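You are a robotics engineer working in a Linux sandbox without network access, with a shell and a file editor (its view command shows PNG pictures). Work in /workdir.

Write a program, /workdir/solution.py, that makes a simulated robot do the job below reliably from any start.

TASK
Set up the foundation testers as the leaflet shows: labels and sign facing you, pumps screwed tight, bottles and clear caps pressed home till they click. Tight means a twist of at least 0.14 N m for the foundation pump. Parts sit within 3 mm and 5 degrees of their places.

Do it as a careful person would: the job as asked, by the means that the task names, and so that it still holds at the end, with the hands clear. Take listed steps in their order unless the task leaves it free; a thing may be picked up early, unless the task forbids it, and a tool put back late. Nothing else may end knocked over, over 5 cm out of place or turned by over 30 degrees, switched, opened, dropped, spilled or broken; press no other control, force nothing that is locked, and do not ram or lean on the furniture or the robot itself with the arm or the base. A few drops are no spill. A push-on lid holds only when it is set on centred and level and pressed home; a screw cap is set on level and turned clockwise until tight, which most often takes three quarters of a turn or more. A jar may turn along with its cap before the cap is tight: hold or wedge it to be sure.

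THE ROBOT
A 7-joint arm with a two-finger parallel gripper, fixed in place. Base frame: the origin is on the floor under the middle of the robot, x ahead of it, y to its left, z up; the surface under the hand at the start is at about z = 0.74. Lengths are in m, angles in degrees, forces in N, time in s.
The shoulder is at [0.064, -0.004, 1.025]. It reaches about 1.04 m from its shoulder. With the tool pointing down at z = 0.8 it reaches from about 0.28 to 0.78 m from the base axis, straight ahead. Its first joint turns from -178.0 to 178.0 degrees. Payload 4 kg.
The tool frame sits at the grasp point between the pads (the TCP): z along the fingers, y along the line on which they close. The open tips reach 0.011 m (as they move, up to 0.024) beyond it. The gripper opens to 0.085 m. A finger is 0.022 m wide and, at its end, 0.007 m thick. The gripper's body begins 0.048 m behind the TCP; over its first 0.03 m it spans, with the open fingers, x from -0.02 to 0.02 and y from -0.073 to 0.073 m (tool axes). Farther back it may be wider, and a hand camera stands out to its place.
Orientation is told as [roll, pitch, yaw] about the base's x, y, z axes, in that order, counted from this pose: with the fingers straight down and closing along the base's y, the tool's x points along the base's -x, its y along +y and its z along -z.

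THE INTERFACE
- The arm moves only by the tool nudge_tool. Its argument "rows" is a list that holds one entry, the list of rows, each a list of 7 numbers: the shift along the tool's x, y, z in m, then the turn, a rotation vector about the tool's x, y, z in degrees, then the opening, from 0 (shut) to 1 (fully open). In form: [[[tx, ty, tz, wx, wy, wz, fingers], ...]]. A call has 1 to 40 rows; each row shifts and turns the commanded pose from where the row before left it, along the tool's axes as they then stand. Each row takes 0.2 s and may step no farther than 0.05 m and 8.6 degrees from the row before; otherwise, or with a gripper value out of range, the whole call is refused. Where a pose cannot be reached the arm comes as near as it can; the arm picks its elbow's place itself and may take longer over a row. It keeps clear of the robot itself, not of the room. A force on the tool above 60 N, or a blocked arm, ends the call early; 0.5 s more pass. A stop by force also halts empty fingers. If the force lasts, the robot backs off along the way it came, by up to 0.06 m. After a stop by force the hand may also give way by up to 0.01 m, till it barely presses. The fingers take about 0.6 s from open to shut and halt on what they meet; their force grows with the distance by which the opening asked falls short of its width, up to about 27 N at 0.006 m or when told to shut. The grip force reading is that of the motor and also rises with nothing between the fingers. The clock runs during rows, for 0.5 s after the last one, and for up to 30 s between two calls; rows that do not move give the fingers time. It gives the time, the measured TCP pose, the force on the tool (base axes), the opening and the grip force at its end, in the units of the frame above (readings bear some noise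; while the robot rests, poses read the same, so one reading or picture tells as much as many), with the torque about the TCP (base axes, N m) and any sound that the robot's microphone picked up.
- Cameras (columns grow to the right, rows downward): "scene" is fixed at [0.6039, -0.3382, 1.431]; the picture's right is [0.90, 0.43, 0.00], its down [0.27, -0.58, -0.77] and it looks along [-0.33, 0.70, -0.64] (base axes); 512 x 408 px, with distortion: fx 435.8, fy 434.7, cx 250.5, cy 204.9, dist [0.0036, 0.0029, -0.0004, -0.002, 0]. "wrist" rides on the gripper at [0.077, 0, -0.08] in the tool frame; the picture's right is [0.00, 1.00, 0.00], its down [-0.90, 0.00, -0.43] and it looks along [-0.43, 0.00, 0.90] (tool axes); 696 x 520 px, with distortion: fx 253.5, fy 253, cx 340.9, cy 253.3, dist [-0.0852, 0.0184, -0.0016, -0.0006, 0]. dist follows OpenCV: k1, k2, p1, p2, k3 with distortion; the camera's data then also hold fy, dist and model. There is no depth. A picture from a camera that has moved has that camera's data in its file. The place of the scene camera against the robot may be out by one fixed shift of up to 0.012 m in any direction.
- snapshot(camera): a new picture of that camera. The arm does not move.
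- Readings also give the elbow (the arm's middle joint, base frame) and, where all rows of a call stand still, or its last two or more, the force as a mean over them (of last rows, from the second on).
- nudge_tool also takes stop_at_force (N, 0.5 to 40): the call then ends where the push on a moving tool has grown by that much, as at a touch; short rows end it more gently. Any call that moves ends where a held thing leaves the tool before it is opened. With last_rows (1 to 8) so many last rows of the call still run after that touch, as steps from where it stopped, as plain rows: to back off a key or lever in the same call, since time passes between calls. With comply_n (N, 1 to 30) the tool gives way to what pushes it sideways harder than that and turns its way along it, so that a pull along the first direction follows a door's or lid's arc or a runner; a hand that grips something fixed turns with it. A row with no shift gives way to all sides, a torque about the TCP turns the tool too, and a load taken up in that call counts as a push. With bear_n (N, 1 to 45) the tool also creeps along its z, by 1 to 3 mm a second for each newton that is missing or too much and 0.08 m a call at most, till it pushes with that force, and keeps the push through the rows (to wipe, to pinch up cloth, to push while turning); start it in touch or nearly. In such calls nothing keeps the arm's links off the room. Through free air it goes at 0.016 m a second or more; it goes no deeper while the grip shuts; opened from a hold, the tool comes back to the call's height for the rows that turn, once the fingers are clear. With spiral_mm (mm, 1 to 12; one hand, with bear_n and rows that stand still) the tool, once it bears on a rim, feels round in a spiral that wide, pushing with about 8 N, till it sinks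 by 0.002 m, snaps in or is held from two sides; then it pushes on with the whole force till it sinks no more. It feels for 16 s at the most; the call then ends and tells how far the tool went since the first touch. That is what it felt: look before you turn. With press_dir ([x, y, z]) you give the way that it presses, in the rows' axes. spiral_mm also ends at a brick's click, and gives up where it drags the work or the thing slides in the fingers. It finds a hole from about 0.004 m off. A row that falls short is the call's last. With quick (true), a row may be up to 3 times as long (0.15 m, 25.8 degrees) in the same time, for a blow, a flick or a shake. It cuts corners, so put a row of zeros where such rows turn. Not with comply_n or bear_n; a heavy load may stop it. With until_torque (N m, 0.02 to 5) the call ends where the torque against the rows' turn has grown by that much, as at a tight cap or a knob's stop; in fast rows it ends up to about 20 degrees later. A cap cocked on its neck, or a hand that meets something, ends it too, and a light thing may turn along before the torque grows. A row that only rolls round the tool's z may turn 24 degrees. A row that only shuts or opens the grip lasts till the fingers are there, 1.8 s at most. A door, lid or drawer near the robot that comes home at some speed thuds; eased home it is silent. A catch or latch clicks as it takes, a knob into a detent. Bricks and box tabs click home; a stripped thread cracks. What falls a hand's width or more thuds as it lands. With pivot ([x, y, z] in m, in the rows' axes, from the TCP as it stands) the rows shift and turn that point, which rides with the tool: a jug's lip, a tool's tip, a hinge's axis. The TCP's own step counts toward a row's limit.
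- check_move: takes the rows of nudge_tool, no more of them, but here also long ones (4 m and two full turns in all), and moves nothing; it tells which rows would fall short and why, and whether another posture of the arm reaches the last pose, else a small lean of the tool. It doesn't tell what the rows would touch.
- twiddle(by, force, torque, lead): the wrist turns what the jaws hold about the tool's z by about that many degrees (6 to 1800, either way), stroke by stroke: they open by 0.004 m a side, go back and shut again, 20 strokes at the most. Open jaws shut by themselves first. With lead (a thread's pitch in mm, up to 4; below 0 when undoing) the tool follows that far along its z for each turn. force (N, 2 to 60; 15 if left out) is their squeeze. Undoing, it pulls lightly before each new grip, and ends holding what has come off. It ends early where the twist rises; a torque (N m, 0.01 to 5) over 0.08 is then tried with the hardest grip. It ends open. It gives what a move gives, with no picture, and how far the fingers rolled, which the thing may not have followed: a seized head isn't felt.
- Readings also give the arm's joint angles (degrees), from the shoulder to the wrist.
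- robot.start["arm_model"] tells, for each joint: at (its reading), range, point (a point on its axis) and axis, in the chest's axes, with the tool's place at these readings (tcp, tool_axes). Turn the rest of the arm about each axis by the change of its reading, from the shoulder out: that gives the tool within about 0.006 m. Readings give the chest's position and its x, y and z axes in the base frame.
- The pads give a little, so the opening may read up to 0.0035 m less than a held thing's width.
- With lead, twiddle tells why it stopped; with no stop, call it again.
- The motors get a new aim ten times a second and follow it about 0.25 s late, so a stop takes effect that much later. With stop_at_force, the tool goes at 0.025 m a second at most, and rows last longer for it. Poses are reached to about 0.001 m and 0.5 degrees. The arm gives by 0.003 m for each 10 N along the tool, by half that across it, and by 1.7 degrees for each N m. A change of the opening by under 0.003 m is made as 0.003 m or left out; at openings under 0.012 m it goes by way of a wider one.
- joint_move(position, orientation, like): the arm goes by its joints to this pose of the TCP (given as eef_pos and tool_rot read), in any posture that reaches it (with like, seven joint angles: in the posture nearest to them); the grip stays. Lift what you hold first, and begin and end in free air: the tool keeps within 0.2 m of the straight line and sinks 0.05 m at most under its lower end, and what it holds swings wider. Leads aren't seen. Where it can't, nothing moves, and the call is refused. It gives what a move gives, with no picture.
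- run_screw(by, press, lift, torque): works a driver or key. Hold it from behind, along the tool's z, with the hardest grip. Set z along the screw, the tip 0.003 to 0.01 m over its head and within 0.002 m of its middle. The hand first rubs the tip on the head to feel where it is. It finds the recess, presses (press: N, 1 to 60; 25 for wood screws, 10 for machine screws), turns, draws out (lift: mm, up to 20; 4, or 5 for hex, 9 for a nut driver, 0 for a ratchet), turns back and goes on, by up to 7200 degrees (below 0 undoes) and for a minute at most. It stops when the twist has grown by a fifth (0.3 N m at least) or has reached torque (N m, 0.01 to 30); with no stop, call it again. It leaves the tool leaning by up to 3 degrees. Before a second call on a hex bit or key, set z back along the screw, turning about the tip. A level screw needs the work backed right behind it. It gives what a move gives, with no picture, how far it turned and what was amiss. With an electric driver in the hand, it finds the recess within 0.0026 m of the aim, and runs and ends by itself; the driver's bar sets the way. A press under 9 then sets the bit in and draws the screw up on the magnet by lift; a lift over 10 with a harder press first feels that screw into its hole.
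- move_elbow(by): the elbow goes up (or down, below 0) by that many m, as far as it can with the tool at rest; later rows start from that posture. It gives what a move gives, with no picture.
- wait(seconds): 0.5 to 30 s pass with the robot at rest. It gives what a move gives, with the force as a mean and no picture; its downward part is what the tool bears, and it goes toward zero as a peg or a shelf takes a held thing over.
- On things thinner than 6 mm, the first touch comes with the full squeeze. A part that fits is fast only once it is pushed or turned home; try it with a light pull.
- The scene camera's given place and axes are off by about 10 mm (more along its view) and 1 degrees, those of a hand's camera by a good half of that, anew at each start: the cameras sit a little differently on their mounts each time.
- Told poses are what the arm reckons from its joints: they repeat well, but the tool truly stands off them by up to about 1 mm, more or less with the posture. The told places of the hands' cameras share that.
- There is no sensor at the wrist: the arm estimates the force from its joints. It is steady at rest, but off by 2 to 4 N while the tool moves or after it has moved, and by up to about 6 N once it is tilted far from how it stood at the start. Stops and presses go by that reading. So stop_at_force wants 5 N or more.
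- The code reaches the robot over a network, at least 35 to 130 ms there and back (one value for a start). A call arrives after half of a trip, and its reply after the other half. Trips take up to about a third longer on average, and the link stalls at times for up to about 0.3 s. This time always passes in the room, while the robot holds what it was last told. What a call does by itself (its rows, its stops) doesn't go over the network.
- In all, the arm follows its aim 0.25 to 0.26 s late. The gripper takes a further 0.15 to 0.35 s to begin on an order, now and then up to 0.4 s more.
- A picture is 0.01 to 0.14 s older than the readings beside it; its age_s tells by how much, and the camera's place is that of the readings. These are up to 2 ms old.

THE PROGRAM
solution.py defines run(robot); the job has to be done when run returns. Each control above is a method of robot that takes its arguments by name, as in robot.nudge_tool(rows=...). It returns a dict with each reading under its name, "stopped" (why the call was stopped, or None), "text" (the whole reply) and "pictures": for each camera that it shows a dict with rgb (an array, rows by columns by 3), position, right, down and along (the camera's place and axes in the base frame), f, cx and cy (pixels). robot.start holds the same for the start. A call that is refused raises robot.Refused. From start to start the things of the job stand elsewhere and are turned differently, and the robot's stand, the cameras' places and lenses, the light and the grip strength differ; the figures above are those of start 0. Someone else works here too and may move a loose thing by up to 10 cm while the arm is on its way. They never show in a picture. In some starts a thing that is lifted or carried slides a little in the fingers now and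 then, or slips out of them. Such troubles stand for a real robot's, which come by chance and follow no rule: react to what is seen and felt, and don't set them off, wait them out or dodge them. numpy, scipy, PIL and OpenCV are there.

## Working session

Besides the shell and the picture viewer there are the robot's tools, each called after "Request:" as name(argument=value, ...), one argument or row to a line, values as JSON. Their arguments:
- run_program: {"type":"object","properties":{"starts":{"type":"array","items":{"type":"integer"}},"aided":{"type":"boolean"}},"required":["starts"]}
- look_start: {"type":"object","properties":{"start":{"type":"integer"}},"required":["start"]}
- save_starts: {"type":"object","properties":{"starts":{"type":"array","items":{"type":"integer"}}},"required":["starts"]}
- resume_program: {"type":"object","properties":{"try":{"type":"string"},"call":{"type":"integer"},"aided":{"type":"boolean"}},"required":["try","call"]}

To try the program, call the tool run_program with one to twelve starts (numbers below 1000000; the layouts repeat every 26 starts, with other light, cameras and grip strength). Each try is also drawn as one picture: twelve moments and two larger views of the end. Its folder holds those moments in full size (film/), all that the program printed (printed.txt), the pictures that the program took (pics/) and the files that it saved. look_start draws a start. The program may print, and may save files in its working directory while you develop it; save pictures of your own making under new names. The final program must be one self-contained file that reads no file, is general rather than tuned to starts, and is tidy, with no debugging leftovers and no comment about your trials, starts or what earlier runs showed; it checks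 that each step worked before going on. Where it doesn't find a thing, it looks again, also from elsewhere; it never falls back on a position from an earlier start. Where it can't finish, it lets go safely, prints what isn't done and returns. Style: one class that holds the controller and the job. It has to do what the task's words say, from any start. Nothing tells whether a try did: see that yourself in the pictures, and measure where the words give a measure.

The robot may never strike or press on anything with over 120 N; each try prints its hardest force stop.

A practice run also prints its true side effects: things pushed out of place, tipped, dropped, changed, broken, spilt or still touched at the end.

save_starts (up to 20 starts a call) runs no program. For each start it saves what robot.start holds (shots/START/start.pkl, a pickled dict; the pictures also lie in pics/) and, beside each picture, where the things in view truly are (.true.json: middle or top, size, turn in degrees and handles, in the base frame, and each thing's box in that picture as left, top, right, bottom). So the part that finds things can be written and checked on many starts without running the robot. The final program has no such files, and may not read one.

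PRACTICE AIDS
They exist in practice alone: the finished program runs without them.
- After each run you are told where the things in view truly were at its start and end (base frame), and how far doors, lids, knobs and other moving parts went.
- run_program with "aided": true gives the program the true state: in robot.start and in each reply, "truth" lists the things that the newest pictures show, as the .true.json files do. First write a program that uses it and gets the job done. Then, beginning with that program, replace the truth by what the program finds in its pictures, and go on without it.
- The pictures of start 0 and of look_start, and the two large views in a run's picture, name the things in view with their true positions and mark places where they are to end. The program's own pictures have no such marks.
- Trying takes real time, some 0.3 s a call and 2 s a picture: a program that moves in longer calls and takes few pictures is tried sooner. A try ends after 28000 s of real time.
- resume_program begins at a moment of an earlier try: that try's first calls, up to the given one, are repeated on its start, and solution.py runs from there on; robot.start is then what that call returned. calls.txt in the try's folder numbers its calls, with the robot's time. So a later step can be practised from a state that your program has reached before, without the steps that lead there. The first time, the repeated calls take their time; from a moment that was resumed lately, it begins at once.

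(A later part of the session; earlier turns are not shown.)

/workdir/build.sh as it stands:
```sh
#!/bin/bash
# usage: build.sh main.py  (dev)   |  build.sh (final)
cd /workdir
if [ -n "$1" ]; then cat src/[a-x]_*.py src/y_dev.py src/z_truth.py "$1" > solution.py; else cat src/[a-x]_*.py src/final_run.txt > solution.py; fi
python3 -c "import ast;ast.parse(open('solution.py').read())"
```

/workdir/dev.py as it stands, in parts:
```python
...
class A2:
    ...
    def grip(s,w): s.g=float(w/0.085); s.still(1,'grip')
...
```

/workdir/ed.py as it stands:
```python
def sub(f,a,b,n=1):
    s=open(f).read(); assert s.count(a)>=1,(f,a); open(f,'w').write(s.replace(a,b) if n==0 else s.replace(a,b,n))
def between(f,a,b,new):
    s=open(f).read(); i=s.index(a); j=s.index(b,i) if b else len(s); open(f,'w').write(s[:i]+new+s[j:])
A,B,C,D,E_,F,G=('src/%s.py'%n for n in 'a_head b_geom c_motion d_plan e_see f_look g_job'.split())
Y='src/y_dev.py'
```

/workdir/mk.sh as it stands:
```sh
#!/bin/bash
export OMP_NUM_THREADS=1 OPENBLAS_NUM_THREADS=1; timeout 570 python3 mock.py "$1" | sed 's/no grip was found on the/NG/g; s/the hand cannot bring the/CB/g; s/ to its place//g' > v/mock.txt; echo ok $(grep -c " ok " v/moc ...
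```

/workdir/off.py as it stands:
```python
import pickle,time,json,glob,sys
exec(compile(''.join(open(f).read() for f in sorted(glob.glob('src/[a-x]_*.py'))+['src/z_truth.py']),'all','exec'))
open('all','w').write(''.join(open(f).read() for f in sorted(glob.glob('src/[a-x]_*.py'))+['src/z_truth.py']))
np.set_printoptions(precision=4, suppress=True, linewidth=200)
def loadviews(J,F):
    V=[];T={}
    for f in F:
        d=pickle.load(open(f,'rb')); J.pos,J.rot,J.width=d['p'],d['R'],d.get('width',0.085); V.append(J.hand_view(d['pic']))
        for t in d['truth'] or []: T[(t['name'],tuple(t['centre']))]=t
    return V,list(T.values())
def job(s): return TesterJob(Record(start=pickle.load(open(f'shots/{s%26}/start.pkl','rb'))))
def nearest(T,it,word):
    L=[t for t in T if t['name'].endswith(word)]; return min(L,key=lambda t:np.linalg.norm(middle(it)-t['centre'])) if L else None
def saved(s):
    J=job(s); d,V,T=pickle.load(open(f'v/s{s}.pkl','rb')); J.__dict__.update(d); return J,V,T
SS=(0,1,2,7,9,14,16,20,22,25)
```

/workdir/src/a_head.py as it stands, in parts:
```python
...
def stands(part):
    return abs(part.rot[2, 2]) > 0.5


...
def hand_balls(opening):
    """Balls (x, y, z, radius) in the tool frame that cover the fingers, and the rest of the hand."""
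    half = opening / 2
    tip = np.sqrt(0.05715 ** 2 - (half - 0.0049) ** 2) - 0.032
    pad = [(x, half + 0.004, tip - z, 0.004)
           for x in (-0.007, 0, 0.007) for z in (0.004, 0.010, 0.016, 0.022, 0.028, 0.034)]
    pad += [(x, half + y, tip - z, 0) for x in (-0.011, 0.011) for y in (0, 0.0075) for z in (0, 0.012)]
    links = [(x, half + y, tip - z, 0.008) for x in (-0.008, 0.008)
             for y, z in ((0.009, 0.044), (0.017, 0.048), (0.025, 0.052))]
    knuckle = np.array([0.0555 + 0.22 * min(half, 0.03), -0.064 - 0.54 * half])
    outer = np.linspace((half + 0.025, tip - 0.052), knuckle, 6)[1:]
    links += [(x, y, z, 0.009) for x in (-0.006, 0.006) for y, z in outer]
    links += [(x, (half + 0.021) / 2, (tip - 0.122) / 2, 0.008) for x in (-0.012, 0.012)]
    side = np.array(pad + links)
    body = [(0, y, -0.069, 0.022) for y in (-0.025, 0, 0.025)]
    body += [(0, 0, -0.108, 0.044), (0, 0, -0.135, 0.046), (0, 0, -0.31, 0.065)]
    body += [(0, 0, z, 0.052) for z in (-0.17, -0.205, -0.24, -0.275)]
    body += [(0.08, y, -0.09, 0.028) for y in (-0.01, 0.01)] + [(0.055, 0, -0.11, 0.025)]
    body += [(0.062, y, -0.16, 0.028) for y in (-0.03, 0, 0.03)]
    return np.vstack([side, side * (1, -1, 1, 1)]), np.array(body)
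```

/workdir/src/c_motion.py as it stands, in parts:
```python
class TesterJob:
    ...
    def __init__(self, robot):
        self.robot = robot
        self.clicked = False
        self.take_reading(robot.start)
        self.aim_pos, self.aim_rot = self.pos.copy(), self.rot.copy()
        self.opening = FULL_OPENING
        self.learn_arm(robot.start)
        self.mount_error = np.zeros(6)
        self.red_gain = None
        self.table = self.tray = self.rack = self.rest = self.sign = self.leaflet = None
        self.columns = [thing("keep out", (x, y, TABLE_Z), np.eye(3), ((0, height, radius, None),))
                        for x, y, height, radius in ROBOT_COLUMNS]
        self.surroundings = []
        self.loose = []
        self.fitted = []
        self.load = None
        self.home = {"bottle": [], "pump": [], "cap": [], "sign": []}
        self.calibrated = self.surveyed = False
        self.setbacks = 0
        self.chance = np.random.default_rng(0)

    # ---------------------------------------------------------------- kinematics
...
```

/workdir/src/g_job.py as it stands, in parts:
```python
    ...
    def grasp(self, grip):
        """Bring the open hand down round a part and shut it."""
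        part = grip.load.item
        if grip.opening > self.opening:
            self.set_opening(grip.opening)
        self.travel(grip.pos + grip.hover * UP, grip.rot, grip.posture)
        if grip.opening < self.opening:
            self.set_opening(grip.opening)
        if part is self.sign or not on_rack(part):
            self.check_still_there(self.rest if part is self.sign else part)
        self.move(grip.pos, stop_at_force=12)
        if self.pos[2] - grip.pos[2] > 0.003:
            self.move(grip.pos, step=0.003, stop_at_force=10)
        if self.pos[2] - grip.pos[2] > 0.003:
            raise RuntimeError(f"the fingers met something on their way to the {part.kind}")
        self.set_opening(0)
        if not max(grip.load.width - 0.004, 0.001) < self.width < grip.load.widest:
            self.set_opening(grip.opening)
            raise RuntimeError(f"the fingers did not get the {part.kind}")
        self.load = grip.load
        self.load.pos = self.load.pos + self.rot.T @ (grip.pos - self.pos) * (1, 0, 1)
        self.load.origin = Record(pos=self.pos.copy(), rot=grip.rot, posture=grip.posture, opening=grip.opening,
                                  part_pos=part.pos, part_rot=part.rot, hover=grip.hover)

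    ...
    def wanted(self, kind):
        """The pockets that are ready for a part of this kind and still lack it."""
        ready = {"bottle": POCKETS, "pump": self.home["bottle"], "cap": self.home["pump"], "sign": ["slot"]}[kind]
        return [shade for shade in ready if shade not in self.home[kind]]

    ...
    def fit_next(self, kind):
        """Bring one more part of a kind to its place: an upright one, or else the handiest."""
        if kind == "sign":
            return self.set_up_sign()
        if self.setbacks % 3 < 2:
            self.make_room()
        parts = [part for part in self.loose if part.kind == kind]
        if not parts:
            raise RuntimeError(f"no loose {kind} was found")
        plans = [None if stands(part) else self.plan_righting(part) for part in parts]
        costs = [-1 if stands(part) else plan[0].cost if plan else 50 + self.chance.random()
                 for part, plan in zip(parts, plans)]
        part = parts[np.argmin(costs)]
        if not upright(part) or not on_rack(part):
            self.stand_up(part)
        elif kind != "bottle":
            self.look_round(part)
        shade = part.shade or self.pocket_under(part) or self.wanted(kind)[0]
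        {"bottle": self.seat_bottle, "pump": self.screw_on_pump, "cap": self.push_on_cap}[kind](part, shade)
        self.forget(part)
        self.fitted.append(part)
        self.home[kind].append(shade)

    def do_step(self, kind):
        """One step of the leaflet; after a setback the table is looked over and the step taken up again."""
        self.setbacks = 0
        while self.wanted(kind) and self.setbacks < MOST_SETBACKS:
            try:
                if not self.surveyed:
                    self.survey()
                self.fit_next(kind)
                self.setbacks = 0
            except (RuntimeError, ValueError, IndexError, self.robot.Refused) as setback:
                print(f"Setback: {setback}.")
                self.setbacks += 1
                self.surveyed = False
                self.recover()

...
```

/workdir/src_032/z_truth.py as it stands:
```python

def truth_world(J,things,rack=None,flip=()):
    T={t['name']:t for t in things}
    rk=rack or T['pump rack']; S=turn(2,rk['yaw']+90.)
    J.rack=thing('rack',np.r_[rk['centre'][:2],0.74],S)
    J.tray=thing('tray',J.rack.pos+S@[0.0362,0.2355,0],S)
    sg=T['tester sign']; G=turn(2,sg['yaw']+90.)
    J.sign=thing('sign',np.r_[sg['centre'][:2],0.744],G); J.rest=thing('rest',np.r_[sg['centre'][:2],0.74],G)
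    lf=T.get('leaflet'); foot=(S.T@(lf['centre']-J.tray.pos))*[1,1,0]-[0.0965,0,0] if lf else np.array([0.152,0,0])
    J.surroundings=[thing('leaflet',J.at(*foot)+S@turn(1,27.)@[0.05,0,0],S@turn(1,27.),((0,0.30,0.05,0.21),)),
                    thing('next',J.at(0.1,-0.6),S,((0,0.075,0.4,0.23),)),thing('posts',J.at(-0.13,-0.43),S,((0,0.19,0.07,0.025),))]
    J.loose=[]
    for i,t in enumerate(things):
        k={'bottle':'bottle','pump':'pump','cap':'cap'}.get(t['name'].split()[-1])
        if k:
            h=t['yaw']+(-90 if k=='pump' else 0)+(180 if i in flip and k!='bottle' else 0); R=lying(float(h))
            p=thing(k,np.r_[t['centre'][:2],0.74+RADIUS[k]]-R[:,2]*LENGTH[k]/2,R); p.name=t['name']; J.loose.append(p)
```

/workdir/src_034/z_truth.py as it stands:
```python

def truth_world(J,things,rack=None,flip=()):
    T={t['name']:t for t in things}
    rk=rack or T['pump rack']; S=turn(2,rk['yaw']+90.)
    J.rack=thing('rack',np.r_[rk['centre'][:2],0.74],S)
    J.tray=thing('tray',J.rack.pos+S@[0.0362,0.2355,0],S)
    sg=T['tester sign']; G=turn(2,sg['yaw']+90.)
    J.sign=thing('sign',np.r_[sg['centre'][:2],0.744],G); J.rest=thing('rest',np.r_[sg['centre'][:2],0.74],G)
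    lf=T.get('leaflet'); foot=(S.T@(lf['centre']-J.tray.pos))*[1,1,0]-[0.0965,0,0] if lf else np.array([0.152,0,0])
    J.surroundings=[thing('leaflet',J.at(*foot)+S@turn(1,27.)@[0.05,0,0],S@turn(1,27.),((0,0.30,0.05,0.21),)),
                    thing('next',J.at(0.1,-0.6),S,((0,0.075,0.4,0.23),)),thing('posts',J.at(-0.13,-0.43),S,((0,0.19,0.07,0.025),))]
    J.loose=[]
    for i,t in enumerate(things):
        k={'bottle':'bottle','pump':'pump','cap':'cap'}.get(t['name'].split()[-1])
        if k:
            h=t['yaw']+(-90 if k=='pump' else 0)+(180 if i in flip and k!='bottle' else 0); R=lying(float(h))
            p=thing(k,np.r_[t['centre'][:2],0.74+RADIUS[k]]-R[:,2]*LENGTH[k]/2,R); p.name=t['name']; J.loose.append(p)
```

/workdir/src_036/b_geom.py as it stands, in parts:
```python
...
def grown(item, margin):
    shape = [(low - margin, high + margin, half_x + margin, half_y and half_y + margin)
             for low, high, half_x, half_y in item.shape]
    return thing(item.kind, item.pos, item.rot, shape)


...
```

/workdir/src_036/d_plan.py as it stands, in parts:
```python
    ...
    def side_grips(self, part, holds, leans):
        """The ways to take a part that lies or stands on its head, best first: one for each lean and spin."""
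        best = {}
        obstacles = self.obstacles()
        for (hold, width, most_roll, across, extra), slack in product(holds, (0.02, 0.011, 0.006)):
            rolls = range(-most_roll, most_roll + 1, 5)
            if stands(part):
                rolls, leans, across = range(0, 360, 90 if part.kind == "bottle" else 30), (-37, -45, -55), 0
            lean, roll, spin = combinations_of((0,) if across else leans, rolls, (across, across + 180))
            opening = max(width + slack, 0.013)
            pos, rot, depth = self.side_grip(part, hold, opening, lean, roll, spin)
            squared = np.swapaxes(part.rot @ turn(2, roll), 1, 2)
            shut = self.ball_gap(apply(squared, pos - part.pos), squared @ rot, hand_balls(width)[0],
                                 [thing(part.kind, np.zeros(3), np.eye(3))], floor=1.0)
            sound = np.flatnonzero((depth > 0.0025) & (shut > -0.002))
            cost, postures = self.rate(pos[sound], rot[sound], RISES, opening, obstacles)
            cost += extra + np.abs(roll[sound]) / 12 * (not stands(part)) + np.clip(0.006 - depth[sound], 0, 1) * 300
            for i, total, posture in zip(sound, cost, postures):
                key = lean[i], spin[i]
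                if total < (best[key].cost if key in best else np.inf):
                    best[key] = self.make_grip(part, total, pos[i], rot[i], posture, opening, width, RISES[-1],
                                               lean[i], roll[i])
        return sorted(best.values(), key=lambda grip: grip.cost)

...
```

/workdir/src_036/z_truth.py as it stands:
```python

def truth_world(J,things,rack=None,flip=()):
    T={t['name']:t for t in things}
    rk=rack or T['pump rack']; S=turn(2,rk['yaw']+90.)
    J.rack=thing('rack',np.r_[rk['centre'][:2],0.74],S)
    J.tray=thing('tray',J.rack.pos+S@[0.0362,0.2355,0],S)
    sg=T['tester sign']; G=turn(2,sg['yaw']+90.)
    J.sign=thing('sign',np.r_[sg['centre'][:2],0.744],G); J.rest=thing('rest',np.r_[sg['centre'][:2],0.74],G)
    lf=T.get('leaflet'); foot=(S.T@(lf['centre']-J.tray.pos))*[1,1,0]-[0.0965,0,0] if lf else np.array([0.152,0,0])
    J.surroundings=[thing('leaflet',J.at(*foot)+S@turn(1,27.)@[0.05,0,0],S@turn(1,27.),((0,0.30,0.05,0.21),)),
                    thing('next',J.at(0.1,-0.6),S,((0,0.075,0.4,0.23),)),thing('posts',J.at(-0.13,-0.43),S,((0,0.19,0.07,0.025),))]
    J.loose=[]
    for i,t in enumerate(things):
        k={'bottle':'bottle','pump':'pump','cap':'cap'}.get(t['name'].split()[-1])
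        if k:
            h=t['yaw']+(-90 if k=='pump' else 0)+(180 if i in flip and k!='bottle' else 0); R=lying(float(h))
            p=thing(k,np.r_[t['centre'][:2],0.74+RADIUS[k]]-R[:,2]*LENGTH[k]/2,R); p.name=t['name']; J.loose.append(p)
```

```bash
cd /workdir && ./mk.sh "list(range(26))" && cp v/mock.txt v/mock_before.txt && python3 - <<'EOF'
from ed import *
sub(B, '''    pad += [(x, half + y, tip - z, 0) for x in (-0.011, 0.011) for y in (0, 0.0075) for z in (0, 0.012)]
''', '''    pad += [(x, half + y, tip - z, 0) for x in (-0.011, 0.011) for y in (0, 0.0075) for z in (0, 0.012)]
    pad += [(x, half + 0.0095, tip - z, 0.004) for x in (-0.004, 0.004) for z in (0.009, 0.015, 0.021, 0.027, 0.033)]
''')
sub(C, "        self.setbacks = 0\n", "        self.setbacks = 0\n        self.wariness = 0.0\n")
sub(D, '''        best = {}
        obstacles = self.obstacles()
''', '''        best = {}
        obstacles = [part] + [grown(item, self.wariness) for item in self.obstacles(part)]
''')
sub(G, '''        if self.pos[2] - grip.pos[2] > 0.003:
            raise RuntimeError(f"the fingers met''', '''        if self.pos[2] - grip.pos[2] > 0.003:
            self.wariness += 0.003
            raise RuntimeError(f"the fingers met''')
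sub(G, '''        costs = [-1 if stands(part) else plan[0].cost if plan else 50 + self.chance.random()
                 for part, plan in zip(parts, plans)]
        part = parts[np.argmin(costs)]
''', '''        costs = [-100 if stands(part) else plan[0].cost if plan else 30 for part, plan in zip(parts, plans)]
        part = parts[np.argmin(costs + (1 + 15 * self.setbacks) * self.chance.random(len(parts)))]
''')
sub(G, '''        self.setbacks = 0
        while self.wanted(kind)''', '''        self.setbacks, self.wariness = 0, 0.0
        while self.wanted(kind)''')
sub(G, '''                self.fit_next(kind)
                self.setbacks = 0
''', '''                self.fit_next(kind)
                self.setbacks, self.wariness = 0, 0.0
''')
EOF
./mk.sh "list(range(26))"; cut -c1-200 v/mock.txt | sed 's/len.*emax[^ ]* //'
```

```text
ok 26 of 26
Still running in the background as job /tmp/bash_jobs.1000/b4444e3bac3c (pid 10123).Traceback (most recent call last):
  File "<stdin>", line 2, in <module>
  File "/workdir/ed.py", line 2, in sub
    s=open(f).read(); assert s.count(a)>=1,(f,a); open(f,'w').write(s.replace(a,b) if n==0 else s.replace(a,b,n))
                             ^^^^^^^^^^^^^
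AssertionError: ('src/b_geom.py', '    pad += [(x, half + y, tip - z, 0) for x in (-0.011, 0.011) for y in (0, 0.0075) for z in (0, 0.012)]\n')
```

```bash
kill -- -$(cat /tmp/bash_jobs.1000/b4444e3bac3c/pid); sleep 1; pkill -f mock.py; cd /workdir && python3 - <<'EOF'
from ed import *
sub(A, '''    pad += [(x, half + y, tip - z, 0) for x in (-0.011, 0.011) for y in (0, 0.0075) for z in (0, 0.012)]
''', '''    pad += [(x, half + y, tip - z, 0) for x in (-0.011, 0.011) for y in (0, 0.0075) for z in (0, 0.012)]
    pad += [(x, half + 0.0095, tip - z, 0.004) for x in (-0.004, 0.004) for z in (0.009, 0.015, 0.021, 0.027, 0.033)]
''')
sub(C, "        self.setbacks = 0\n", "        self.setbacks = 0\n        self.wariness = 0.0\n")
sub(D, '''        best = {}
        obstacles = self.obstacles()
''', '''        best = {}
        obstacles = [part] + [grown(item, self.wariness) for item in self.obstacles(part)]
''')
sub(G, '''        if self.pos[2] - grip.pos[2] > 0.003:
            raise RuntimeError(f"the fingers met''', '''        if self.pos[2] - grip.pos[2] > 0.003:
            self.wariness += 0.003
            raise RuntimeError(f"the fingers met''')
sub(G, '''        costs = [-1 if stands(part) else plan[0].cost if plan else 50 + self.chance.random()
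                 for part, plan in zip(parts, plans)]
        part = parts[np.argmin(costs)]
''', '''        costs = [-100 if stands(part) else plan[0].cost if plan else 30 for part, plan in zip(parts, plans)]
        part = parts[np.argmin(costs + (1 + 15 * self.setbacks) * self.chance.random(len(parts)))]
''')
sub(G, '''        self.setbacks = 0
        while self.wanted(kind)''', '''        self.setbacks, self.wariness = 0, 0.0
        while self.wanted(kind)''')
sub(G, '''                self.fit_next(kind)
                self.setbacks = 0
''', '''                self.fit_next(kind)
                self.setbacks, self.wariness = 0, 0.0
''')
EOF
./mk.sh "list(range(26))"; cut -c1-250 v/mock.txt | sed 's/len.*emax[^ ]* //'
```

```text
ok 26 of 26
0 ok cpu18(r4) t663 B1 b2 B2 b0 B1 B1 b0 P6 P6 p0 r5 P4 P6 p0 P1 P6 p0 C2 c0 C1 c0 C0 C1 c0 s0 
1 ok cpu21(r3) t630 B2 b0 B2 b0 B1 B1 b0 P0 P6 p0 P10 P6 p0 P0 P6 p0 C0 C1 c0 C1 c0 C1 c0 s0 
2 ok cpu21(r3) t606 B2 b0 B2 b0 B4 B1 b0 P7 p1 P7 p1 P5 P6 p0 C2 c0 C1 C1 c0 C5 c0 s0 
3 ok cpu24(r3) t614 B1 b0 B2 b0 B3 b0 P4 P6 p1 P3 P5 p1 P1 P5 p1 C1 c0 C3 c0 C2 C1 c0 s0 
4 ok cpu20(r2) t608 B1 b0 B1 b1 B1 b1 P0 P5 p0 P0 P5 p0 P9 P6 p0 C5 c0 C3 c0 C2 C2 c0 s0 
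5 ok cpu27(r4) t606 B2 b0 B2 b0 B0 B1 b0 P8 p1 P1 P5 p0 P2 P7 p1 C2 c0 C2 C1 c0 C4 c0 s1 
6 ok cpu20(r3) t598 B1 b0 B2 b0 B0 B1 b0 P6 p1 P6 p1 P4 P6 p1 C0 C1 c0 C4 c0 C5 C2 c0 s2 
7 ok cpu21(r3) t591 B2 b0 B3 b0 B4 B1 b0 P8 p1 P3 P5 p0 P4 P6 p0 C3 c0 C3 c0 C3 c0 s0 
8 ok cpu22(r3) t569 B2 b0 B2 b0 B0 B1 b0 P6 p0 P6 p1 P5 P6 p0 C7 c0 C4 c0 C6 c0 s0 
9 ok cpu24(r4) t650 B2 b0 B0 B1 b0 B4 r5 B1 b0 P5 p0 P6 p1 P0 P5 p0 C2 c0 C0 C1 c0 C0 C1 c0 s0 
10 ok cpu28(r3) t615 B1 b0 B2 b0 B0 B1 b0 P7 p1 P7 p1 P0 P5 p0 C2 c0 C2 C1 c0 C0 C1 c0 s0 
11 ok cpu22(r3) t650 B2 b0 B0 B1 b0 B1 B1 b0 P0 P5 p0 P0 P6 p0 P3 P5 p0 C1 c0 C2 c0 C7 c0 s3 
12 ok cpu21(r3) t609 B2 b0 B3 b0 B0 B1 b1 P7 P6 p0 P5 P6 p0 P6 P7 p1 C4 c0 C2 c0 C3 c0 s0 
13 ok cpu29(r3) t617 B2 b1 B6 b0 B0 B1 b1 P2 P6 p1 P0 P5 p0 P0 P6 p0 C1 c0 C1 c0 C2 c0 s0 
14 ok cpu23(r4) t639 B2 b0 B3 b0 B3 b0 P3 P6 p0 P5 P6 p0 P12 P6 p0 C2 c0 C3 c0 C1 C2 c0 s0 
15 ok cpu28(r5) t635 B2 b0 B0 B1 b0 B0 B1 b0 P6 p0 P0 P6 p1 P0 P5 p0 C1 c0 C0 C1 c0 C3 c0 s0 
16 ok cpu24(r4) t653 B0 B1 b0 B0 B1 b0 B0 B1 b0 P7 p2 P8 p1 P7 P6 p0 C0 C1 c0 C6 c0 C5 C1 c0 s0 
17 ok cpu20(r3) t566 B1 b0 B1 b1 B2 b0 P8 p1 P3 P5 p0 P0 P6 p0 C2 c0 C8 c0 C2 c0 s0 
18 ok cpu24(r3) t628 P12 B4 b0 B5 b0 B0 B1 b0 P6 p0 P0 P5 p0 P0 P5 p0 C4 c0 C1 c0 C0 C1 c0 s0 
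19 ok cpu23(r3) t606 B1 b0 B1 b0 B0 B1 b0 P5 p0 P7 p0 P0 P6 p0 C1 c0 C0 C2 c0 C1 C1 c0 s0 
20 ok cpu26(r4) t633 B3 b0 B3 b0 B6 b0 P0 P6 p0 P3 P5 p0 P0 P6 p0 C0 C2 c0 C2 c0 C0 C1 c0 s0 
21 ok cpu29(r4) t597 B1 b0 B3 b0 B4 b0 P5 p0 P1 P5 p0 P0 P5 p0 C2 c0 C3 c0 C0 C1 c0 s1 
22 ok cpu28(r5) t598 B2 b0 B1 B1 b0 B1 B1 b0 P6 p0 P4 P6 p1 P5 P6 p1 C2 c0 C5 c0 C4 c0 s0 
23 ok cpu24(r3) t582 B1 b0 B3 b0 B4 B1 b0 P5 p0 P1 P5 p0 P4 P5 p0 C1 c0 C3 c0 C2 c0 s2 
24 ok cpu29(r4) t740 s3 B6 s2 B1 b0 B3 r5 b0 B0 B1 b1 P7 p1 P1 P5 p0 C0 P14 P5 p0 C1 c0 C0 C1 c0 C0 C1 c0 s3 
25 ok cpu20(r2) t579 B1 b0 B2 b0 B1 B1 b0 P5 p0 P6 p1 P7 P5 p0 C1 c0 C2 c0 C2 c0 s5 bash: kill: (-10123) - No such process
```

```bash
cd /workdir && ./build.sh && python3 lint.py | grep -v "attr once" ; cp solution.py final_040.py
```

```text
unused run
unused __init__
1898 lines
```

Request:
run_program(
  starts=[1021,1022,1023,1024,1025,1026,1028,1030,1032,1036,1038,1041],
)

```text
start 1021: the program ran to its end; ended at 1466 s after 557 calls; force stops 0; side effects: none; picture: runs/040_start1021/film.png
truly, at the start (base frame, m): tester sign middle [0.418, 0.567, 0.824], turned -45.0 degrees; square ivory bottle middle [0.248, 0.348, 0.758], turned -77.0 degrees; foundation pump middle [0.61, 0.189, 0.753], turned -58.0 degrees; clear pump cap middle [0.378, 0.308, 0.756], turned 15.0 degrees; square honey bottle middle [0.514, 0.441, 0.758], turned 130.0 degrees; foundation pump middle [0.721, 0.246, 0.753], turned 27.0 degrees; clear pump cap middle [0.374, 0.42, 0.756], turned 51.0 degrees; square mocha bottle middle [0.44, 0.268, 0.758], turned 23.0 degrees; foundation pump middle [0.455, 0.123, 0.753], turned -117.0 degrees; clear pump cap middle [0.59, 0.383, 0.756], turned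 161.0 degrees; sign rest middle [0.417, 0.566, 0.753], turned -45.0 degrees
truly, at the end (base frame, m): tester sign middle [0.54, 0.349, 0.83], turned -45.0 degrees; square ivory bottle middle [0.462, 0.365, 0.789], turned -45.0 degrees; foundation pump middle [0.509, 0.318, 0.807], turned -60.0 degrees; clear pump cap middle [0.556, 0.272, 0.837], turned 118.0 degrees; square honey bottle middle [0.509, 0.318, 0.789], turned -45.0 degrees; foundation pump middle [0.462, 0.365, 0.807], turned -29.0 degrees; clear pump cap middle [0.509, 0.318, 0.837], turned 139.0 degrees; square mocha bottle middle [0.556, 0.272, 0.789], turned -45.0 degrees; foundation pump middle [0.556, 0.272, 0.807], turned -46.0 degrees; clear pump cap middle [0.462, 0.365, 0.837], turned 149.0 degrees; pump rack middle [0.658, 0.134, 0.771], turned -45.0 degrees; leaflet middle [0.682, 0.511, 0.873], turned -46.0 degrees; sign rest middle [0.418, 0.567, 0.753], turned -45.0 degrees
The testers are set up.

start 1022: the program ran to its end; ended at 1339 s after 503 calls; force stops 0; side effects: none; picture: runs/040_start1022/film.png
truly, at the start (base frame, m): tester sign middle [0.347, 0.567, 0.824], turned -45.0 degrees; square ivory bottle middle [0.241, 0.522, 0.758], turned 125.0 degrees; foundation pump middle [0.27, 0.304, 0.753], turned -124.0 degrees; clear pump cap middle [0.282, 0.389, 0.756], turned -99.0 degrees; square honey bottle middle [0.175, 0.39, 0.758], turned -161.0 degrees; foundation pump middle [0.577, 0.048, 0.753], turned -50.0 degrees; clear pump cap middle [0.612, 0.272, 0.756], turned -46.0 degrees; square mocha bottle middle [0.358, 0.447, 0.758], turned -167.0 degrees; foundation pump middle [0.33, 0.153, 0.753], turned -154.0 degrees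; clear pump cap middle [0.428, 0.198, 0.756], turned -180.0 degrees; sign rest middle [0.346, 0.566, 0.753], turned -45.0 degrees; leaflet middle [0.614, 0.505, 0.873], turned -44.0 degrees; pump rack middle [0.587, 0.134, 0.771], turned -45.0 degrees
truly, at the end (base frame, m): tester sign middle [0.469, 0.349, 0.83], turned -45.0 degrees; square ivory bottle middle [0.392, 0.365, 0.789], turned -45.0 degrees; foundation pump middle [0.392, 0.365, 0.807], turned 16.0 degrees; clear pump cap middle [0.392, 0.365, 0.837], turned -148.0 degrees; square honey bottle middle [0.438, 0.318, 0.789], turned -45.0 degrees; foundation pump middle [0.438, 0.318, 0.807], turned -16.0 degrees; clear pump cap middle [0.485, 0.272, 0.837], turned 160.0 degrees; square mocha bottle middle [0.485, 0.272, 0.789], turned -45.0 degrees; foundation pump middle [0.485, 0.272, 0.807], turned -113.0 degrees; clear pump cap middle [0.438, 0.318, 0.837], turned 166.0 degrees; pump rack middle [0.588, 0.135, 0.771], turned -45.0 degrees; leaflet middle [0.614, 0.505, 0.873], turned -44.0 degrees; sign rest middle [0.348, 0.568, 0.753], turned -45.0 degrees
The testers are set up.

start 1023: the program ran to its end; ended at 1576 s after 589 calls; force stops 0; side effects: none; picture: runs/040_start1023/film.png
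truly, at the start (base frame, m): tester sign middle [0.478, 0.475, 0.824], turned -71.0 degrees; square ivory bottle middle [0.514, 0.591, 0.758], turned -29.0 degrees; foundation pump middle [0.624, -0.062, 0.753], turned -129.0 degrees; clear pump cap middle [0.532, 0.158, 0.756], turned 132.0 degrees; square honey bottle middle [0.382, 0.248, 0.758], turned -80.0 degrees; foundation pump middle [0.549, 0.038, 0.753], turned -172.0 degrees; clear pump cap middle [0.386, 0.386, 0.756], turned 56.0 degrees; square mocha bottle middle [0.637, 0.351, 0.758], turned 34.0 degrees; foundation pump middle [0.463, 0.194, 0.753], turned 171.0 degrees; clear pump cap middle [0.738, 0.239, 0.756], turned -23.0 degrees; sign rest middle [0.476, 0.475, 0.753], turned -71.0 degrees
truly, at the end (base frame, m): tester sign middle [0.61, 0.278, 0.83], turned -45.0 degrees; square ivory bottle middle [0.533, 0.294, 0.789], turned -45.0 degrees; foundation pump middle [0.533, 0.294, 0.807], turned 166.0 degrees; clear pump cap middle [0.533, 0.294, 0.837], turned 151.0 degrees; square honey bottle middle [0.58, 0.247, 0.789], turned -45.0 degrees; foundation pump middle [0.58, 0.247, 0.807], turned -46.0 degrees; clear pump cap middle [0.626, 0.201, 0.837], turned -136.0 degrees; square mocha bottle middle [0.626, 0.201, 0.789], turned -45.0 degrees; foundation pump middle [0.626, 0.201, 0.807], turned -72.0 degrees; clear pump cap middle [0.58, 0.247, 0.837], turned 148.0 degrees; pump rack middle [0.73, 0.064, 0.771], turned -45.0 degrees; leaflet middle [0.761, 0.438, 0.873], turned -45.0 degrees; sign rest middle [0.478, 0.475, 0.753], turned -71.0 degrees
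Setback: the cap is not where it was seen.
The testers are set up.

start 1024: the program ran to its end; ended at 1618 s after 606 calls; force stops 0; side effects: none; picture: runs/040_start1024/film.png
truly, at the start (base frame, m): tester sign middle [0.454, 0.531, 0.824], turned -45.0 degrees; square ivory bottle middle [0.421, 0.427, 0.758], turned 35.0 degrees; foundation pump middle [0.604, 0.372, 0.753], turned -161.0 degrees; clear pump cap middle [0.684, 0.312, 0.756], turned -31.0 degrees; square honey bottle middle [0.443, 0.221, 0.758], turned -61.0 degrees; foundation pump middle [0.528, 0.101, 0.753], turned 154.0 degrees; clear pump cap middle [0.3, 0.41, 0.756], turned -85.0 degrees; square mocha bottle middle [0.334, 0.304, 0.758], turned 83.0 degrees; foundation pump middle [0.589, -0.002, 0.753], turned -117.0 degrees; clear pump cap middle [0.578, 0.178, 0.756], turned 139.0 degrees; pump rack middle [0.693, 0.099, 0.771], turned -45.0 degrees; leaflet middle [0.727, 0.466, 0.873], turned -45.0 degrees; sign rest middle [0.453, 0.53, 0.753], turned -45.0 degrees
truly, at the end (base frame, m): tester sign middle [0.576, 0.313, 0.83], turned -45.0 degrees; square ivory bottle middle [0.498, 0.33, 0.789], turned -45.0 degrees; foundation pump middle [0.591, 0.236, 0.807], turned -60.0 degrees; clear pump cap middle [0.591, 0.236, 0.837], turned 179.0 degrees; square honey bottle middle [0.544, 0.283, 0.789], turned -45.0 degrees; foundation pump middle [0.544, 0.283, 0.807], turned 135.0 degrees; clear pump cap middle [0.544, 0.283, 0.837], turned -168.0 degrees; square mocha bottle middle [0.591, 0.236, 0.789], turned -45.0 degrees; foundation pump middle [0.498, 0.33, 0.807], turned 135.0 degrees; clear pump cap middle [0.498, 0.33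, 0.837], turned -165.0 degrees; pump rack middle [0.695, 0.101, 0.771], turned -45.0 degrees; leaflet middle [0.727, 0.466, 0.873], turned -45.0 degrees; sign rest middle [0.454, 0.532, 0.753], turned -45.0 degrees
truly, parts that move: light switch rocker turns from -7 (shut) to 7 (open) degrees: 7 at the start, 7 to 7 on the way, 7 at the end
Setback: the bottle is not where it was seen.
Setback: the fingers met something on their way to the cap.
The testers are set up.

start 1025: the program ran to its end; ended at 1631 s after 614 calls; force stops 0; side effects: none; picture: runs/040_start1025/film.png
truly, at the start (base frame, m): tester sign middle [0.442, 0.577, 0.824], turned -38.0 degrees; square ivory bottle middle [0.4, 0.251, 0.758], turned 147.0 degrees; foundation pump middle [0.614, 0.265, 0.753], turned -4.0 degrees; clear pump cap middle [0.479, 0.293, 0.756], turned 110.0 degrees; square honey bottle middle [0.315, 0.539, 0.758], turned 26.0 degrees; foundation pump middle [0.582, 0.085, 0.753], turned -88.0 degrees; clear pump cap middle [0.522, 0.252, 0.756], turned -129.0 degrees; square mocha bottle middle [0.389, 0.416, 0.758], turned 98.0 degrees; foundation pump middle [0.463, 0.158, 0.753], turned -49.0 degrees; clear pump cap middle [0.285, 0.377, 0.756], turned 47.0 degrees; sign rest middle [0.441, 0.576, 0.753], turned -38.0 degrees
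truly, at the end (base frame, m): tester sign middle [0.537, 0.417, 0.83], turned -45.0 degrees; square ivory bottle middle [0.462, 0.436, 0.789], turned -45.0 degrees; foundation pump middle [0.556, 0.342, 0.807], turned -60.0 degrees; clear pump cap middle [0.509, 0.389, 0.837], turned 136.0 degrees; square honey bottle middle [0.509, 0.389, 0.789], turned -45.0 degrees; foundation pump middle [0.462, 0.436, 0.807], turned 165.0 degrees; clear pump cap middle [0.556, 0.342, 0.837], turned 121.0 degrees; square mocha bottle middle [0.556, 0.342, 0.789], turned -45.0 degrees; foundation pump middle [0.509, 0.389, 0.807], turned -45.0 degrees; clear pump cap middle [0.462, 0.436, 0.837], turned 148.0 degrees; pump rack middle [0.658, 0.207, 0.771], turned -45.0 degrees; sign rest middle [0.442, 0.577, 0.753], turned -38.0 degrees; leaflet middle [0.692, 0.572, 0.873], turned -45.0 degrees
The testers are set up.

start 1026: the program ran to its end; ended at 1567 s after 615 calls; force stops 0; side effects: none; picture: runs/040_start1026/film.png
truly, at the start (base frame, m): tester sign middle [0.347, 0.567, 0.824], turned -45.0 degrees; square ivory bottle middle [0.27, 0.406, 0.758], turned 122.0 degrees; foundation pump middle [0.493, 0.125, 0.753], turned -34.0 degrees; clear pump cap middle [0.301, 0.487, 0.756], turned 54.0 degrees; square honey bottle middle [0.154, 0.426, 0.758], turned -160.0 degrees; foundation pump middle [0.669, 0.231, 0.753], turned -111.0 degrees; clear pump cap middle [0.591, 0.289, 0.756], turned -39.0 degrees; square mocha bottle middle [0.421, 0.22, 0.758], turned 122.0 degrees; foundation pump middle [0.61, 0.06, 0.753], turned -41.0 degrees; clear pump cap middle [0.302, 0.242, 0.756], turned -168.0 degrees; sign rest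 middle [0.346, 0.566, 0.753], turned -45.0 degrees
truly, at the end (base frame, m): tester sign middle [0.469, 0.349, 0.83], turned -45.0 degrees; square ivory bottle middle [0.392, 0.365, 0.789], turned -45.0 degrees; foundation pump middle [0.485, 0.272, 0.807], turned -89.0 degrees; clear pump cap middle [0.485, 0.272, 0.837], turned 163.0 degrees; square honey bottle middle [0.438, 0.318, 0.789], turned -45.0 degrees; foundation pump middle [0.438, 0.318, 0.807], turned -89.0 degrees; clear pump cap middle [0.392, 0.365, 0.837], turned 81.0 degrees; square mocha bottle middle [0.485, 0.272, 0.789], turned -45.0 degrees; foundation pump middle [0.392, 0.365, 0.807], turned -104.0 degrees; clear pump cap middle [0.438, 0.318, 0.837], turned 74.0 degrees; pump rack middle [0.588, 0.135, 0.771], turned -45.0 degrees; leaflet middle [0.615, 0.501, 0.873], turned -46.0 degrees; sign rest middle [0.35, 0.569, 0.753], turned -45.0 degrees
Setback: the sign did not go down into its slot.
The testers are set up.

start 1028: the program ran to its end; ended at 1839 s after 692 calls; force stops 0; side effects: none; picture: runs/040_start1028/film.png
truly, at the start (base frame, m): tester sign middle [0.304, 0.505, 0.824], turned -24.0 degrees; square ivory bottle middle [0.465, 0.445, 0.758], turned -100.0 degrees; foundation pump middle [0.573, 0.315, 0.753], turned -4.0 degrees; clear pump cap middle [0.568, 0.222, 0.756], turned -9.0 degrees; square honey bottle middle [0.325, 0.237, 0.758], turned -85.0 degrees; foundation pump middle [0.694, 0.219, 0.753], turned -135.0 degrees; clear pump cap middle [0.386, 0.164, 0.756], turned 140.0 degrees; square mocha bottle middle [0.231, 0.355, 0.758], turned -160.0 degrees; foundation pump middle [0.538, 0.319, 0.753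], turned 41.0 degrees; clear pump cap middle [0.452, 0.134, 0.756], turned -58.0 degrees; pump rack middle [0.587, 0.134, 0.771], turned -45.0 degrees; grooved post middle [0.624, -0.093, 0.834], turned -45.0 degrees; grooved post middle [0.681, -0.036, 0.834], turned -45.0 degrees; globe bulb middle [0.699, -0.111, 0.782], turned -45.0 degrees; globe bulb middle [0.653, -0.158, 0.782], turned -45.0 degrees; bulb and post rack middle [0.678, -0.09, 0.755], turned -45.0 degrees
truly, at the end (base frame, m): tester sign middle [0.469, 0.349, 0.83], turned -45.0 degrees; square ivory bottle middle [0.392, 0.365, 0.789], turned -45.0 degrees; foundation pump middle [0.485, 0.272, 0.807], turned 59.0 degrees; clear pump cap middle [0.438, 0.318, 0.837], turned 135.0 degrees; square honey bottle middle [0.438, 0.318, 0.789], turned -45.0 degrees; foundation pump middle [0.392, 0.365, 0.807], turned -150.0 degrees; clear pump cap middle [0.392, 0.365, 0.837], turned 165.0 degrees; square mocha bottle middle [0.485, 0.272, 0.789], turned -45.0 degrees; foundation pump middle [0.438, 0.318, 0.807], turned -45.0 degrees; clear pump cap middle [0.485, 0.272, 0.837], turned 149.0 degrees; pump rack middle [0.587, 0.135, 0.771], turned -45.0 degrees; sign rest middle [0.304, 0.505, 0.753], turned -23.0 degrees; leaflet middle [0.621, 0.501, 0.873], turned -45.0 degrees
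Setback: the bottle did not find its seat.
Setback: the pump lay too tight for a grip.
The testers are set up.

start 1030: the program ran to its end; ended at 1842 s after 698 calls; force stops 0; side effects: none; picture: runs/040_start1030/film.png
truly, at the start (base frame, m): tester sign middle [0.627, -0.017, 0.824], turned -81.0 degrees; square ivory bottle middle [0.464, 0.01, 0.758], turned -173.0 degrees; foundation pump middle [0.338, -0.313, 0.753], turned 95.0 degrees; clear pump cap middle [0.37, 0.052, 0.756], turned 56.0 degrees; square honey bottle middle [0.315, -0.135, 0.758], turned 166.0 degrees; foundation pump middle [0.436, -0.274, 0.753], turned -21.0 degrees; clear pump cap middle [0.29, -0.013, 0.756], turned -43.0 degrees; square mocha bottle middle [0.421, -0.075, 0.758], turned 154.0 degrees; foundation pump middle [0.472, -0.395, 0.753], turned -110.0 degrees; clear pump cap middle [0.561, -0.178, 0.756], turned -106.0 degrees; sign rest middle [0.626, -0.017, 0.753], turned -81.0 degrees
truly, at the end (base frame, m): tester sign middle [0.528, -0.235, 0.83], turned -90.0 degrees; square ivory bottle middle [0.485, -0.169, 0.789], turned -90.0 degrees; foundation pump middle [0.485, -0.235, 0.807], turned 61.0 degrees; clear pump cap middle [0.485, -0.235, 0.837], turned -75.0 degrees; square honey bottle middle [0.485, -0.235, 0.789], turned -90.0 degrees; foundation pump middle [0.485, -0.169, 0.807], turned -99.0 degrees; clear pump cap middle [0.485, -0.169, 0.837], turned -75.0 degrees; square mocha bottle middle [0.485, -0.301, 0.789], turned -91.0 degrees; foundation pump middle [0.485, -0.301, 0.807], turned -119.0 degrees; clear pump cap middle [0.485, -0.301, 0.837], turned 90.0 degrees; leaflet middle [0.711, -0.344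, 0.873], turned -91.0 degrees; pump rack middle [0.461, -0.47, 0.771], turned -90.0 degrees; sign rest middle [0.627, -0.017, 0.753], turned -81.0 degrees
Setback: the fingers met something on their way to the pump.
The testers are set up.

start 1032: the program ran to its end; ended at 1356 s after 528 calls; force stops 0; side effects: none; picture: runs/040_start1032/film.png
truly, at the start (base frame, m): tester sign middle [0.603, 0.047, 0.824], turned -86.0 degrees; square ivory bottle middle [0.44, 0.099, 0.758], turned 159.0 degrees; foundation pump middle [0.428, -0.373, 0.753], turned -92.0 degrees; clear pump cap middle [0.364, -0.289, 0.756], turned 34.0 degrees; square honey bottle middle [0.571, -0.292, 0.758], turned 66.0 degrees; foundation pump middle [0.387, -0.207, 0.753], turned -51.0 degrees; clear pump cap middle [0.358, -0.081, 0.756], turned -69.0 degrees; square mocha bottle middle [0.268, -0.095, 0.758], turned 122.0 degrees; foundation pump middle [0.292, -0.384, 0.753], turned 179.0 degrees; clear pump cap middle [0.443, -0.006, 0.756], turned -159.0 degrees; grooved post middle [0.326, -0.607, 0.834], turned -90.0 degrees; grooved post middle [0.406, -0.607, 0.834], turned -90.0 degrees; pump rack middle [0.46, -0.42, 0.771], turned -90.0 degrees; globe bulb middle [0.3, -0.673, 0.782], turned -90.0 degrees; globe bulb middle [0.366, -0.673, 0.782], turned -90.0 degrees; bulb and post rack middle [0.366, -0.643, 0.755], turned -90.0 degrees
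truly, at the end (base frame, m): tester sign middle [0.528, -0.185, 0.83], turned -90.0 degrees; square ivory bottle middle [0.485, -0.119, 0.789], turned -89.0 degrees; foundation pump middle [0.485, -0.119, 0.807], turned -105.0 degrees; clear pump cap middle [0.485, -0.251, 0.837], turned 16.0 degrees; square honey bottle middle [0.485, -0.185, 0.789], turned -90.0 degrees; foundation pump middle [0.485, -0.251, 0.807], turned -177.0 degrees; clear pump cap middle [0.485, -0.185, 0.837], turned 17.0 degrees; square mocha bottle middle [0.485, -0.251, 0.789], turned -89.0 degrees; foundation pump middle [0.485, -0.185, 0.807], turned -135.0 degrees; clear pump cap middle [0.485, -0.119, 0.837], turned 15.0 degrees; pump rack middle [0.462, -0.42, 0.771], turned -90.0 degrees; leaflet middle [0.747, -0.208, 0.873], turned -90.0 degrees; sign rest middle [0.603, 0.047, 0.753], turned -86.0 degrees
The testers are set up.

start 1036: the program ran to its end; ended at 1544 s after 602 calls; force stops 0; side effects: none; picture: runs/040_start1036/film.png
truly, at the start (base frame, m): tester sign middle [0.337, 0.41, 0.824], turned -74.0 degrees; square ivory bottle middle [0.326, 0.24, 0.758], turned -103.0 degrees; foundation pump middle [0.647, 0.148, 0.753], turned -66.0 degrees; clear pump cap middle [0.231, 0.352, 0.756], turned 129.0 degrees; square honey bottle middle [0.486, 0.04, 0.758], turned 125.0 degrees; foundation pump middle [0.757, 0.054, 0.753], turned -57.0 degrees; clear pump cap middle [0.532, 0.104, 0.756], turned 92.0 degrees; square mocha bottle middle [0.187, 0.27, 0.758], turned -172.0 degrees; foundation pump middle [0.516, 0.384, 0.753], turned -141.0 degrees; clear pump cap middle [0.583, 0.309, 0.756], turned 153.0 degrees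; sign rest middle [0.335, 0.41, 0.753], turned -74.0 degrees; leaflet middle [0.734, 0.361, 0.873], turned -46.0 degrees; pump rack middle [0.658, 0.064, 0.771], turned -45.0 degrees
truly, at the end (base frame, m): tester sign middle [0.54, 0.278, 0.83], turned -45.0 degrees; square ivory bottle middle [0.462, 0.294, 0.789], turned -45.0 degrees; foundation pump middle [0.462, 0.294, 0.807], turned -60.0 degrees; clear pump cap middle [0.509, 0.247, 0.837], turned -69.0 degrees; square honey bottle middle [0.509, 0.247, 0.789], turned -45.0 degrees; foundation pump middle [0.556, 0.201, 0.807], turned -105.0 degrees; clear pump cap middle [0.462, 0.294, 0.837], turned 123.0 degrees; square mocha bottle middle [0.556, 0.201, 0.789], turned -45.0 degrees; foundation pump middle [0.509, 0.247, 0.807], turned -60.0 degrees; clear pump cap middle [0.556, 0.201, 0.837], turned 118.0 degrees; pump rack middle [0.659, 0.065, 0.771], turned -45.0 degrees; leaflet middle [0.734, 0.361, 0.873], turned -46.0 degrees; sign rest middle [0.337, 0.41, 0.753], turned -74.0 degrees
The testers are set up.

start 1038: the program ran to its end; ended at 1678 s after 662 calls; force stops 0; side effects: none; picture: runs/040_start1038/film.png
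truly, at the start (base frame, m): tester sign middle [0.418, 0.637, 0.824], turned -45.0 degrees; square ivory bottle middle [0.449, 0.722, 0.758], turned -14.0 degrees; foundation pump middle [0.479, 0.234, 0.753], turned -97.0 degrees; clear pump cap middle [0.402, 0.53, 0.756], turned -69.0 degrees; square honey bottle middle [0.319, 0.492, 0.758], turned -111.0 degrees; foundation pump middle [0.594, 0.182, 0.753], turned -46.0 degrees; clear pump cap middle [0.381, 0.411, 0.756], turned -2.0 degrees; square mocha bottle middle [0.541, 0.506, 0.758], turned 150.0 degrees; foundation pump middle [0.72, 0.317, 0.753], turned 3.0 degrees; clear pump cap middle [0.575, 0.261, 0.756], turned -25.0 degrees; sign rest middle [0.417, 0.636, 0.753], turned -45.0 degrees; pump rack middle [0.635, 0.16, 0.771], turned -54.0 degrees; leaflet middle [0.689, 0.579, 0.873], turned -46.0 degrees
truly, at the end (base frame, m): tester sign middle [0.54, 0.42, 0.83], turned -45.0 degrees; square ivory bottle middle [0.462, 0.436, 0.789], turned -45.0 degrees; foundation pump middle [0.462, 0.436, 0.807], turned -29.0 degrees; clear pump cap middle [0.556, 0.342, 0.837], turned 133.0 degrees; square honey bottle middle [0.509, 0.389, 0.789], turned -45.0 degrees; foundation pump middle [0.556, 0.342, 0.807], turned -58.0 degrees; clear pump cap middle [0.509, 0.389, 0.837], turned 116.0 degrees; square mocha bottle middle [0.556, 0.342, 0.789], turned -45.0 degrees; foundation pump middle [0.509, 0.389, 0.807], turned -75.0 degrees; clear pump cap middle [0.462, 0.436, 0.837], turned 146.0 degrees; leaflet middle [0.689, 0.579, 0.873], turned -46.0 degrees; pump rack middle [0.635, 0.16, 0.771], turned -54.0 degrees; sign rest middle [0.42, 0.64, 0.753], turned -45.0 degrees
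Setback: the pump lay too tight for a grip.
The testers are set up.

start 1041: the program ran to its end; ended at 1464 s after 561 calls; force stops 0; side effects: none; picture: runs/040_start1041/film.png
truly, at the start (base frame, m): tester sign middle [0.544, 0.005, 0.824], turned -89.0 degrees; square ivory bottle middle [0.604, -0.177, 0.758], turned -133.0 degrees; foundation pump middle [0.543, -0.371, 0.753], turned -98.0 degrees; clear pump cap middle [0.423, -0.341, 0.756], turned -168.0 degrees; square honey bottle middle [0.378, -0.156, 0.758], turned 162.0 degrees; foundation pump middle [0.318, -0.304, 0.753], turned -114.0 degrees; clear pump cap middle [0.309, -0.226, 0.756], turned -78.0 degrees; square mocha bottle middle [0.376, -0.037, 0.758], turned -114.0 degrees; foundation pump middle [0.586, -0.393, 0.753], turned -63.0 degrees; clear pump cap middle [0.329, -0.428, 0.756], turned 4.0 degrees; sign rest middle [0.543, 0.005, 0.753], turned -89.0 degrees; leaflet middle [0.744, -0.235, 0.873], turned -90.0 degrees
truly, at the end (base frame, m): tester sign middle [0.528, -0.235, 0.83], turned -90.0 degrees; square ivory bottle middle [0.485, -0.169, 0.789], turned -90.0 degrees; foundation pump middle [0.485, -0.235, 0.807], turned -120.0 degrees; clear pump cap middle [0.485, -0.301, 0.837], turned 138.0 degrees; square honey bottle middle [0.485, -0.235, 0.789], turned -90.0 degrees; foundation pump middle [0.485, -0.169, 0.807], turned 105.0 degrees; clear pump cap middle [0.485, -0.169, 0.837], turned 81.0 degrees; square mocha bottle middle [0.485, -0.301, 0.789], turned -90.0 degrees; foundation pump middle [0.485, -0.301, 0.807], turned 62.0 degrees; clear pump cap middle [0.485, -0.235, 0.837], turned -104.0 degrees; pump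 rack middle [0.461, -0.47, 0.771], turned -90.0 degrees; leaflet middle [0.744, -0.235, 0.873], turned -90.0 degrees; sign rest middle [0.545, 0.005, 0.753], turned -89.0 degrees
Setback: the bottle is not where it was seen.
The testers are set up.
```

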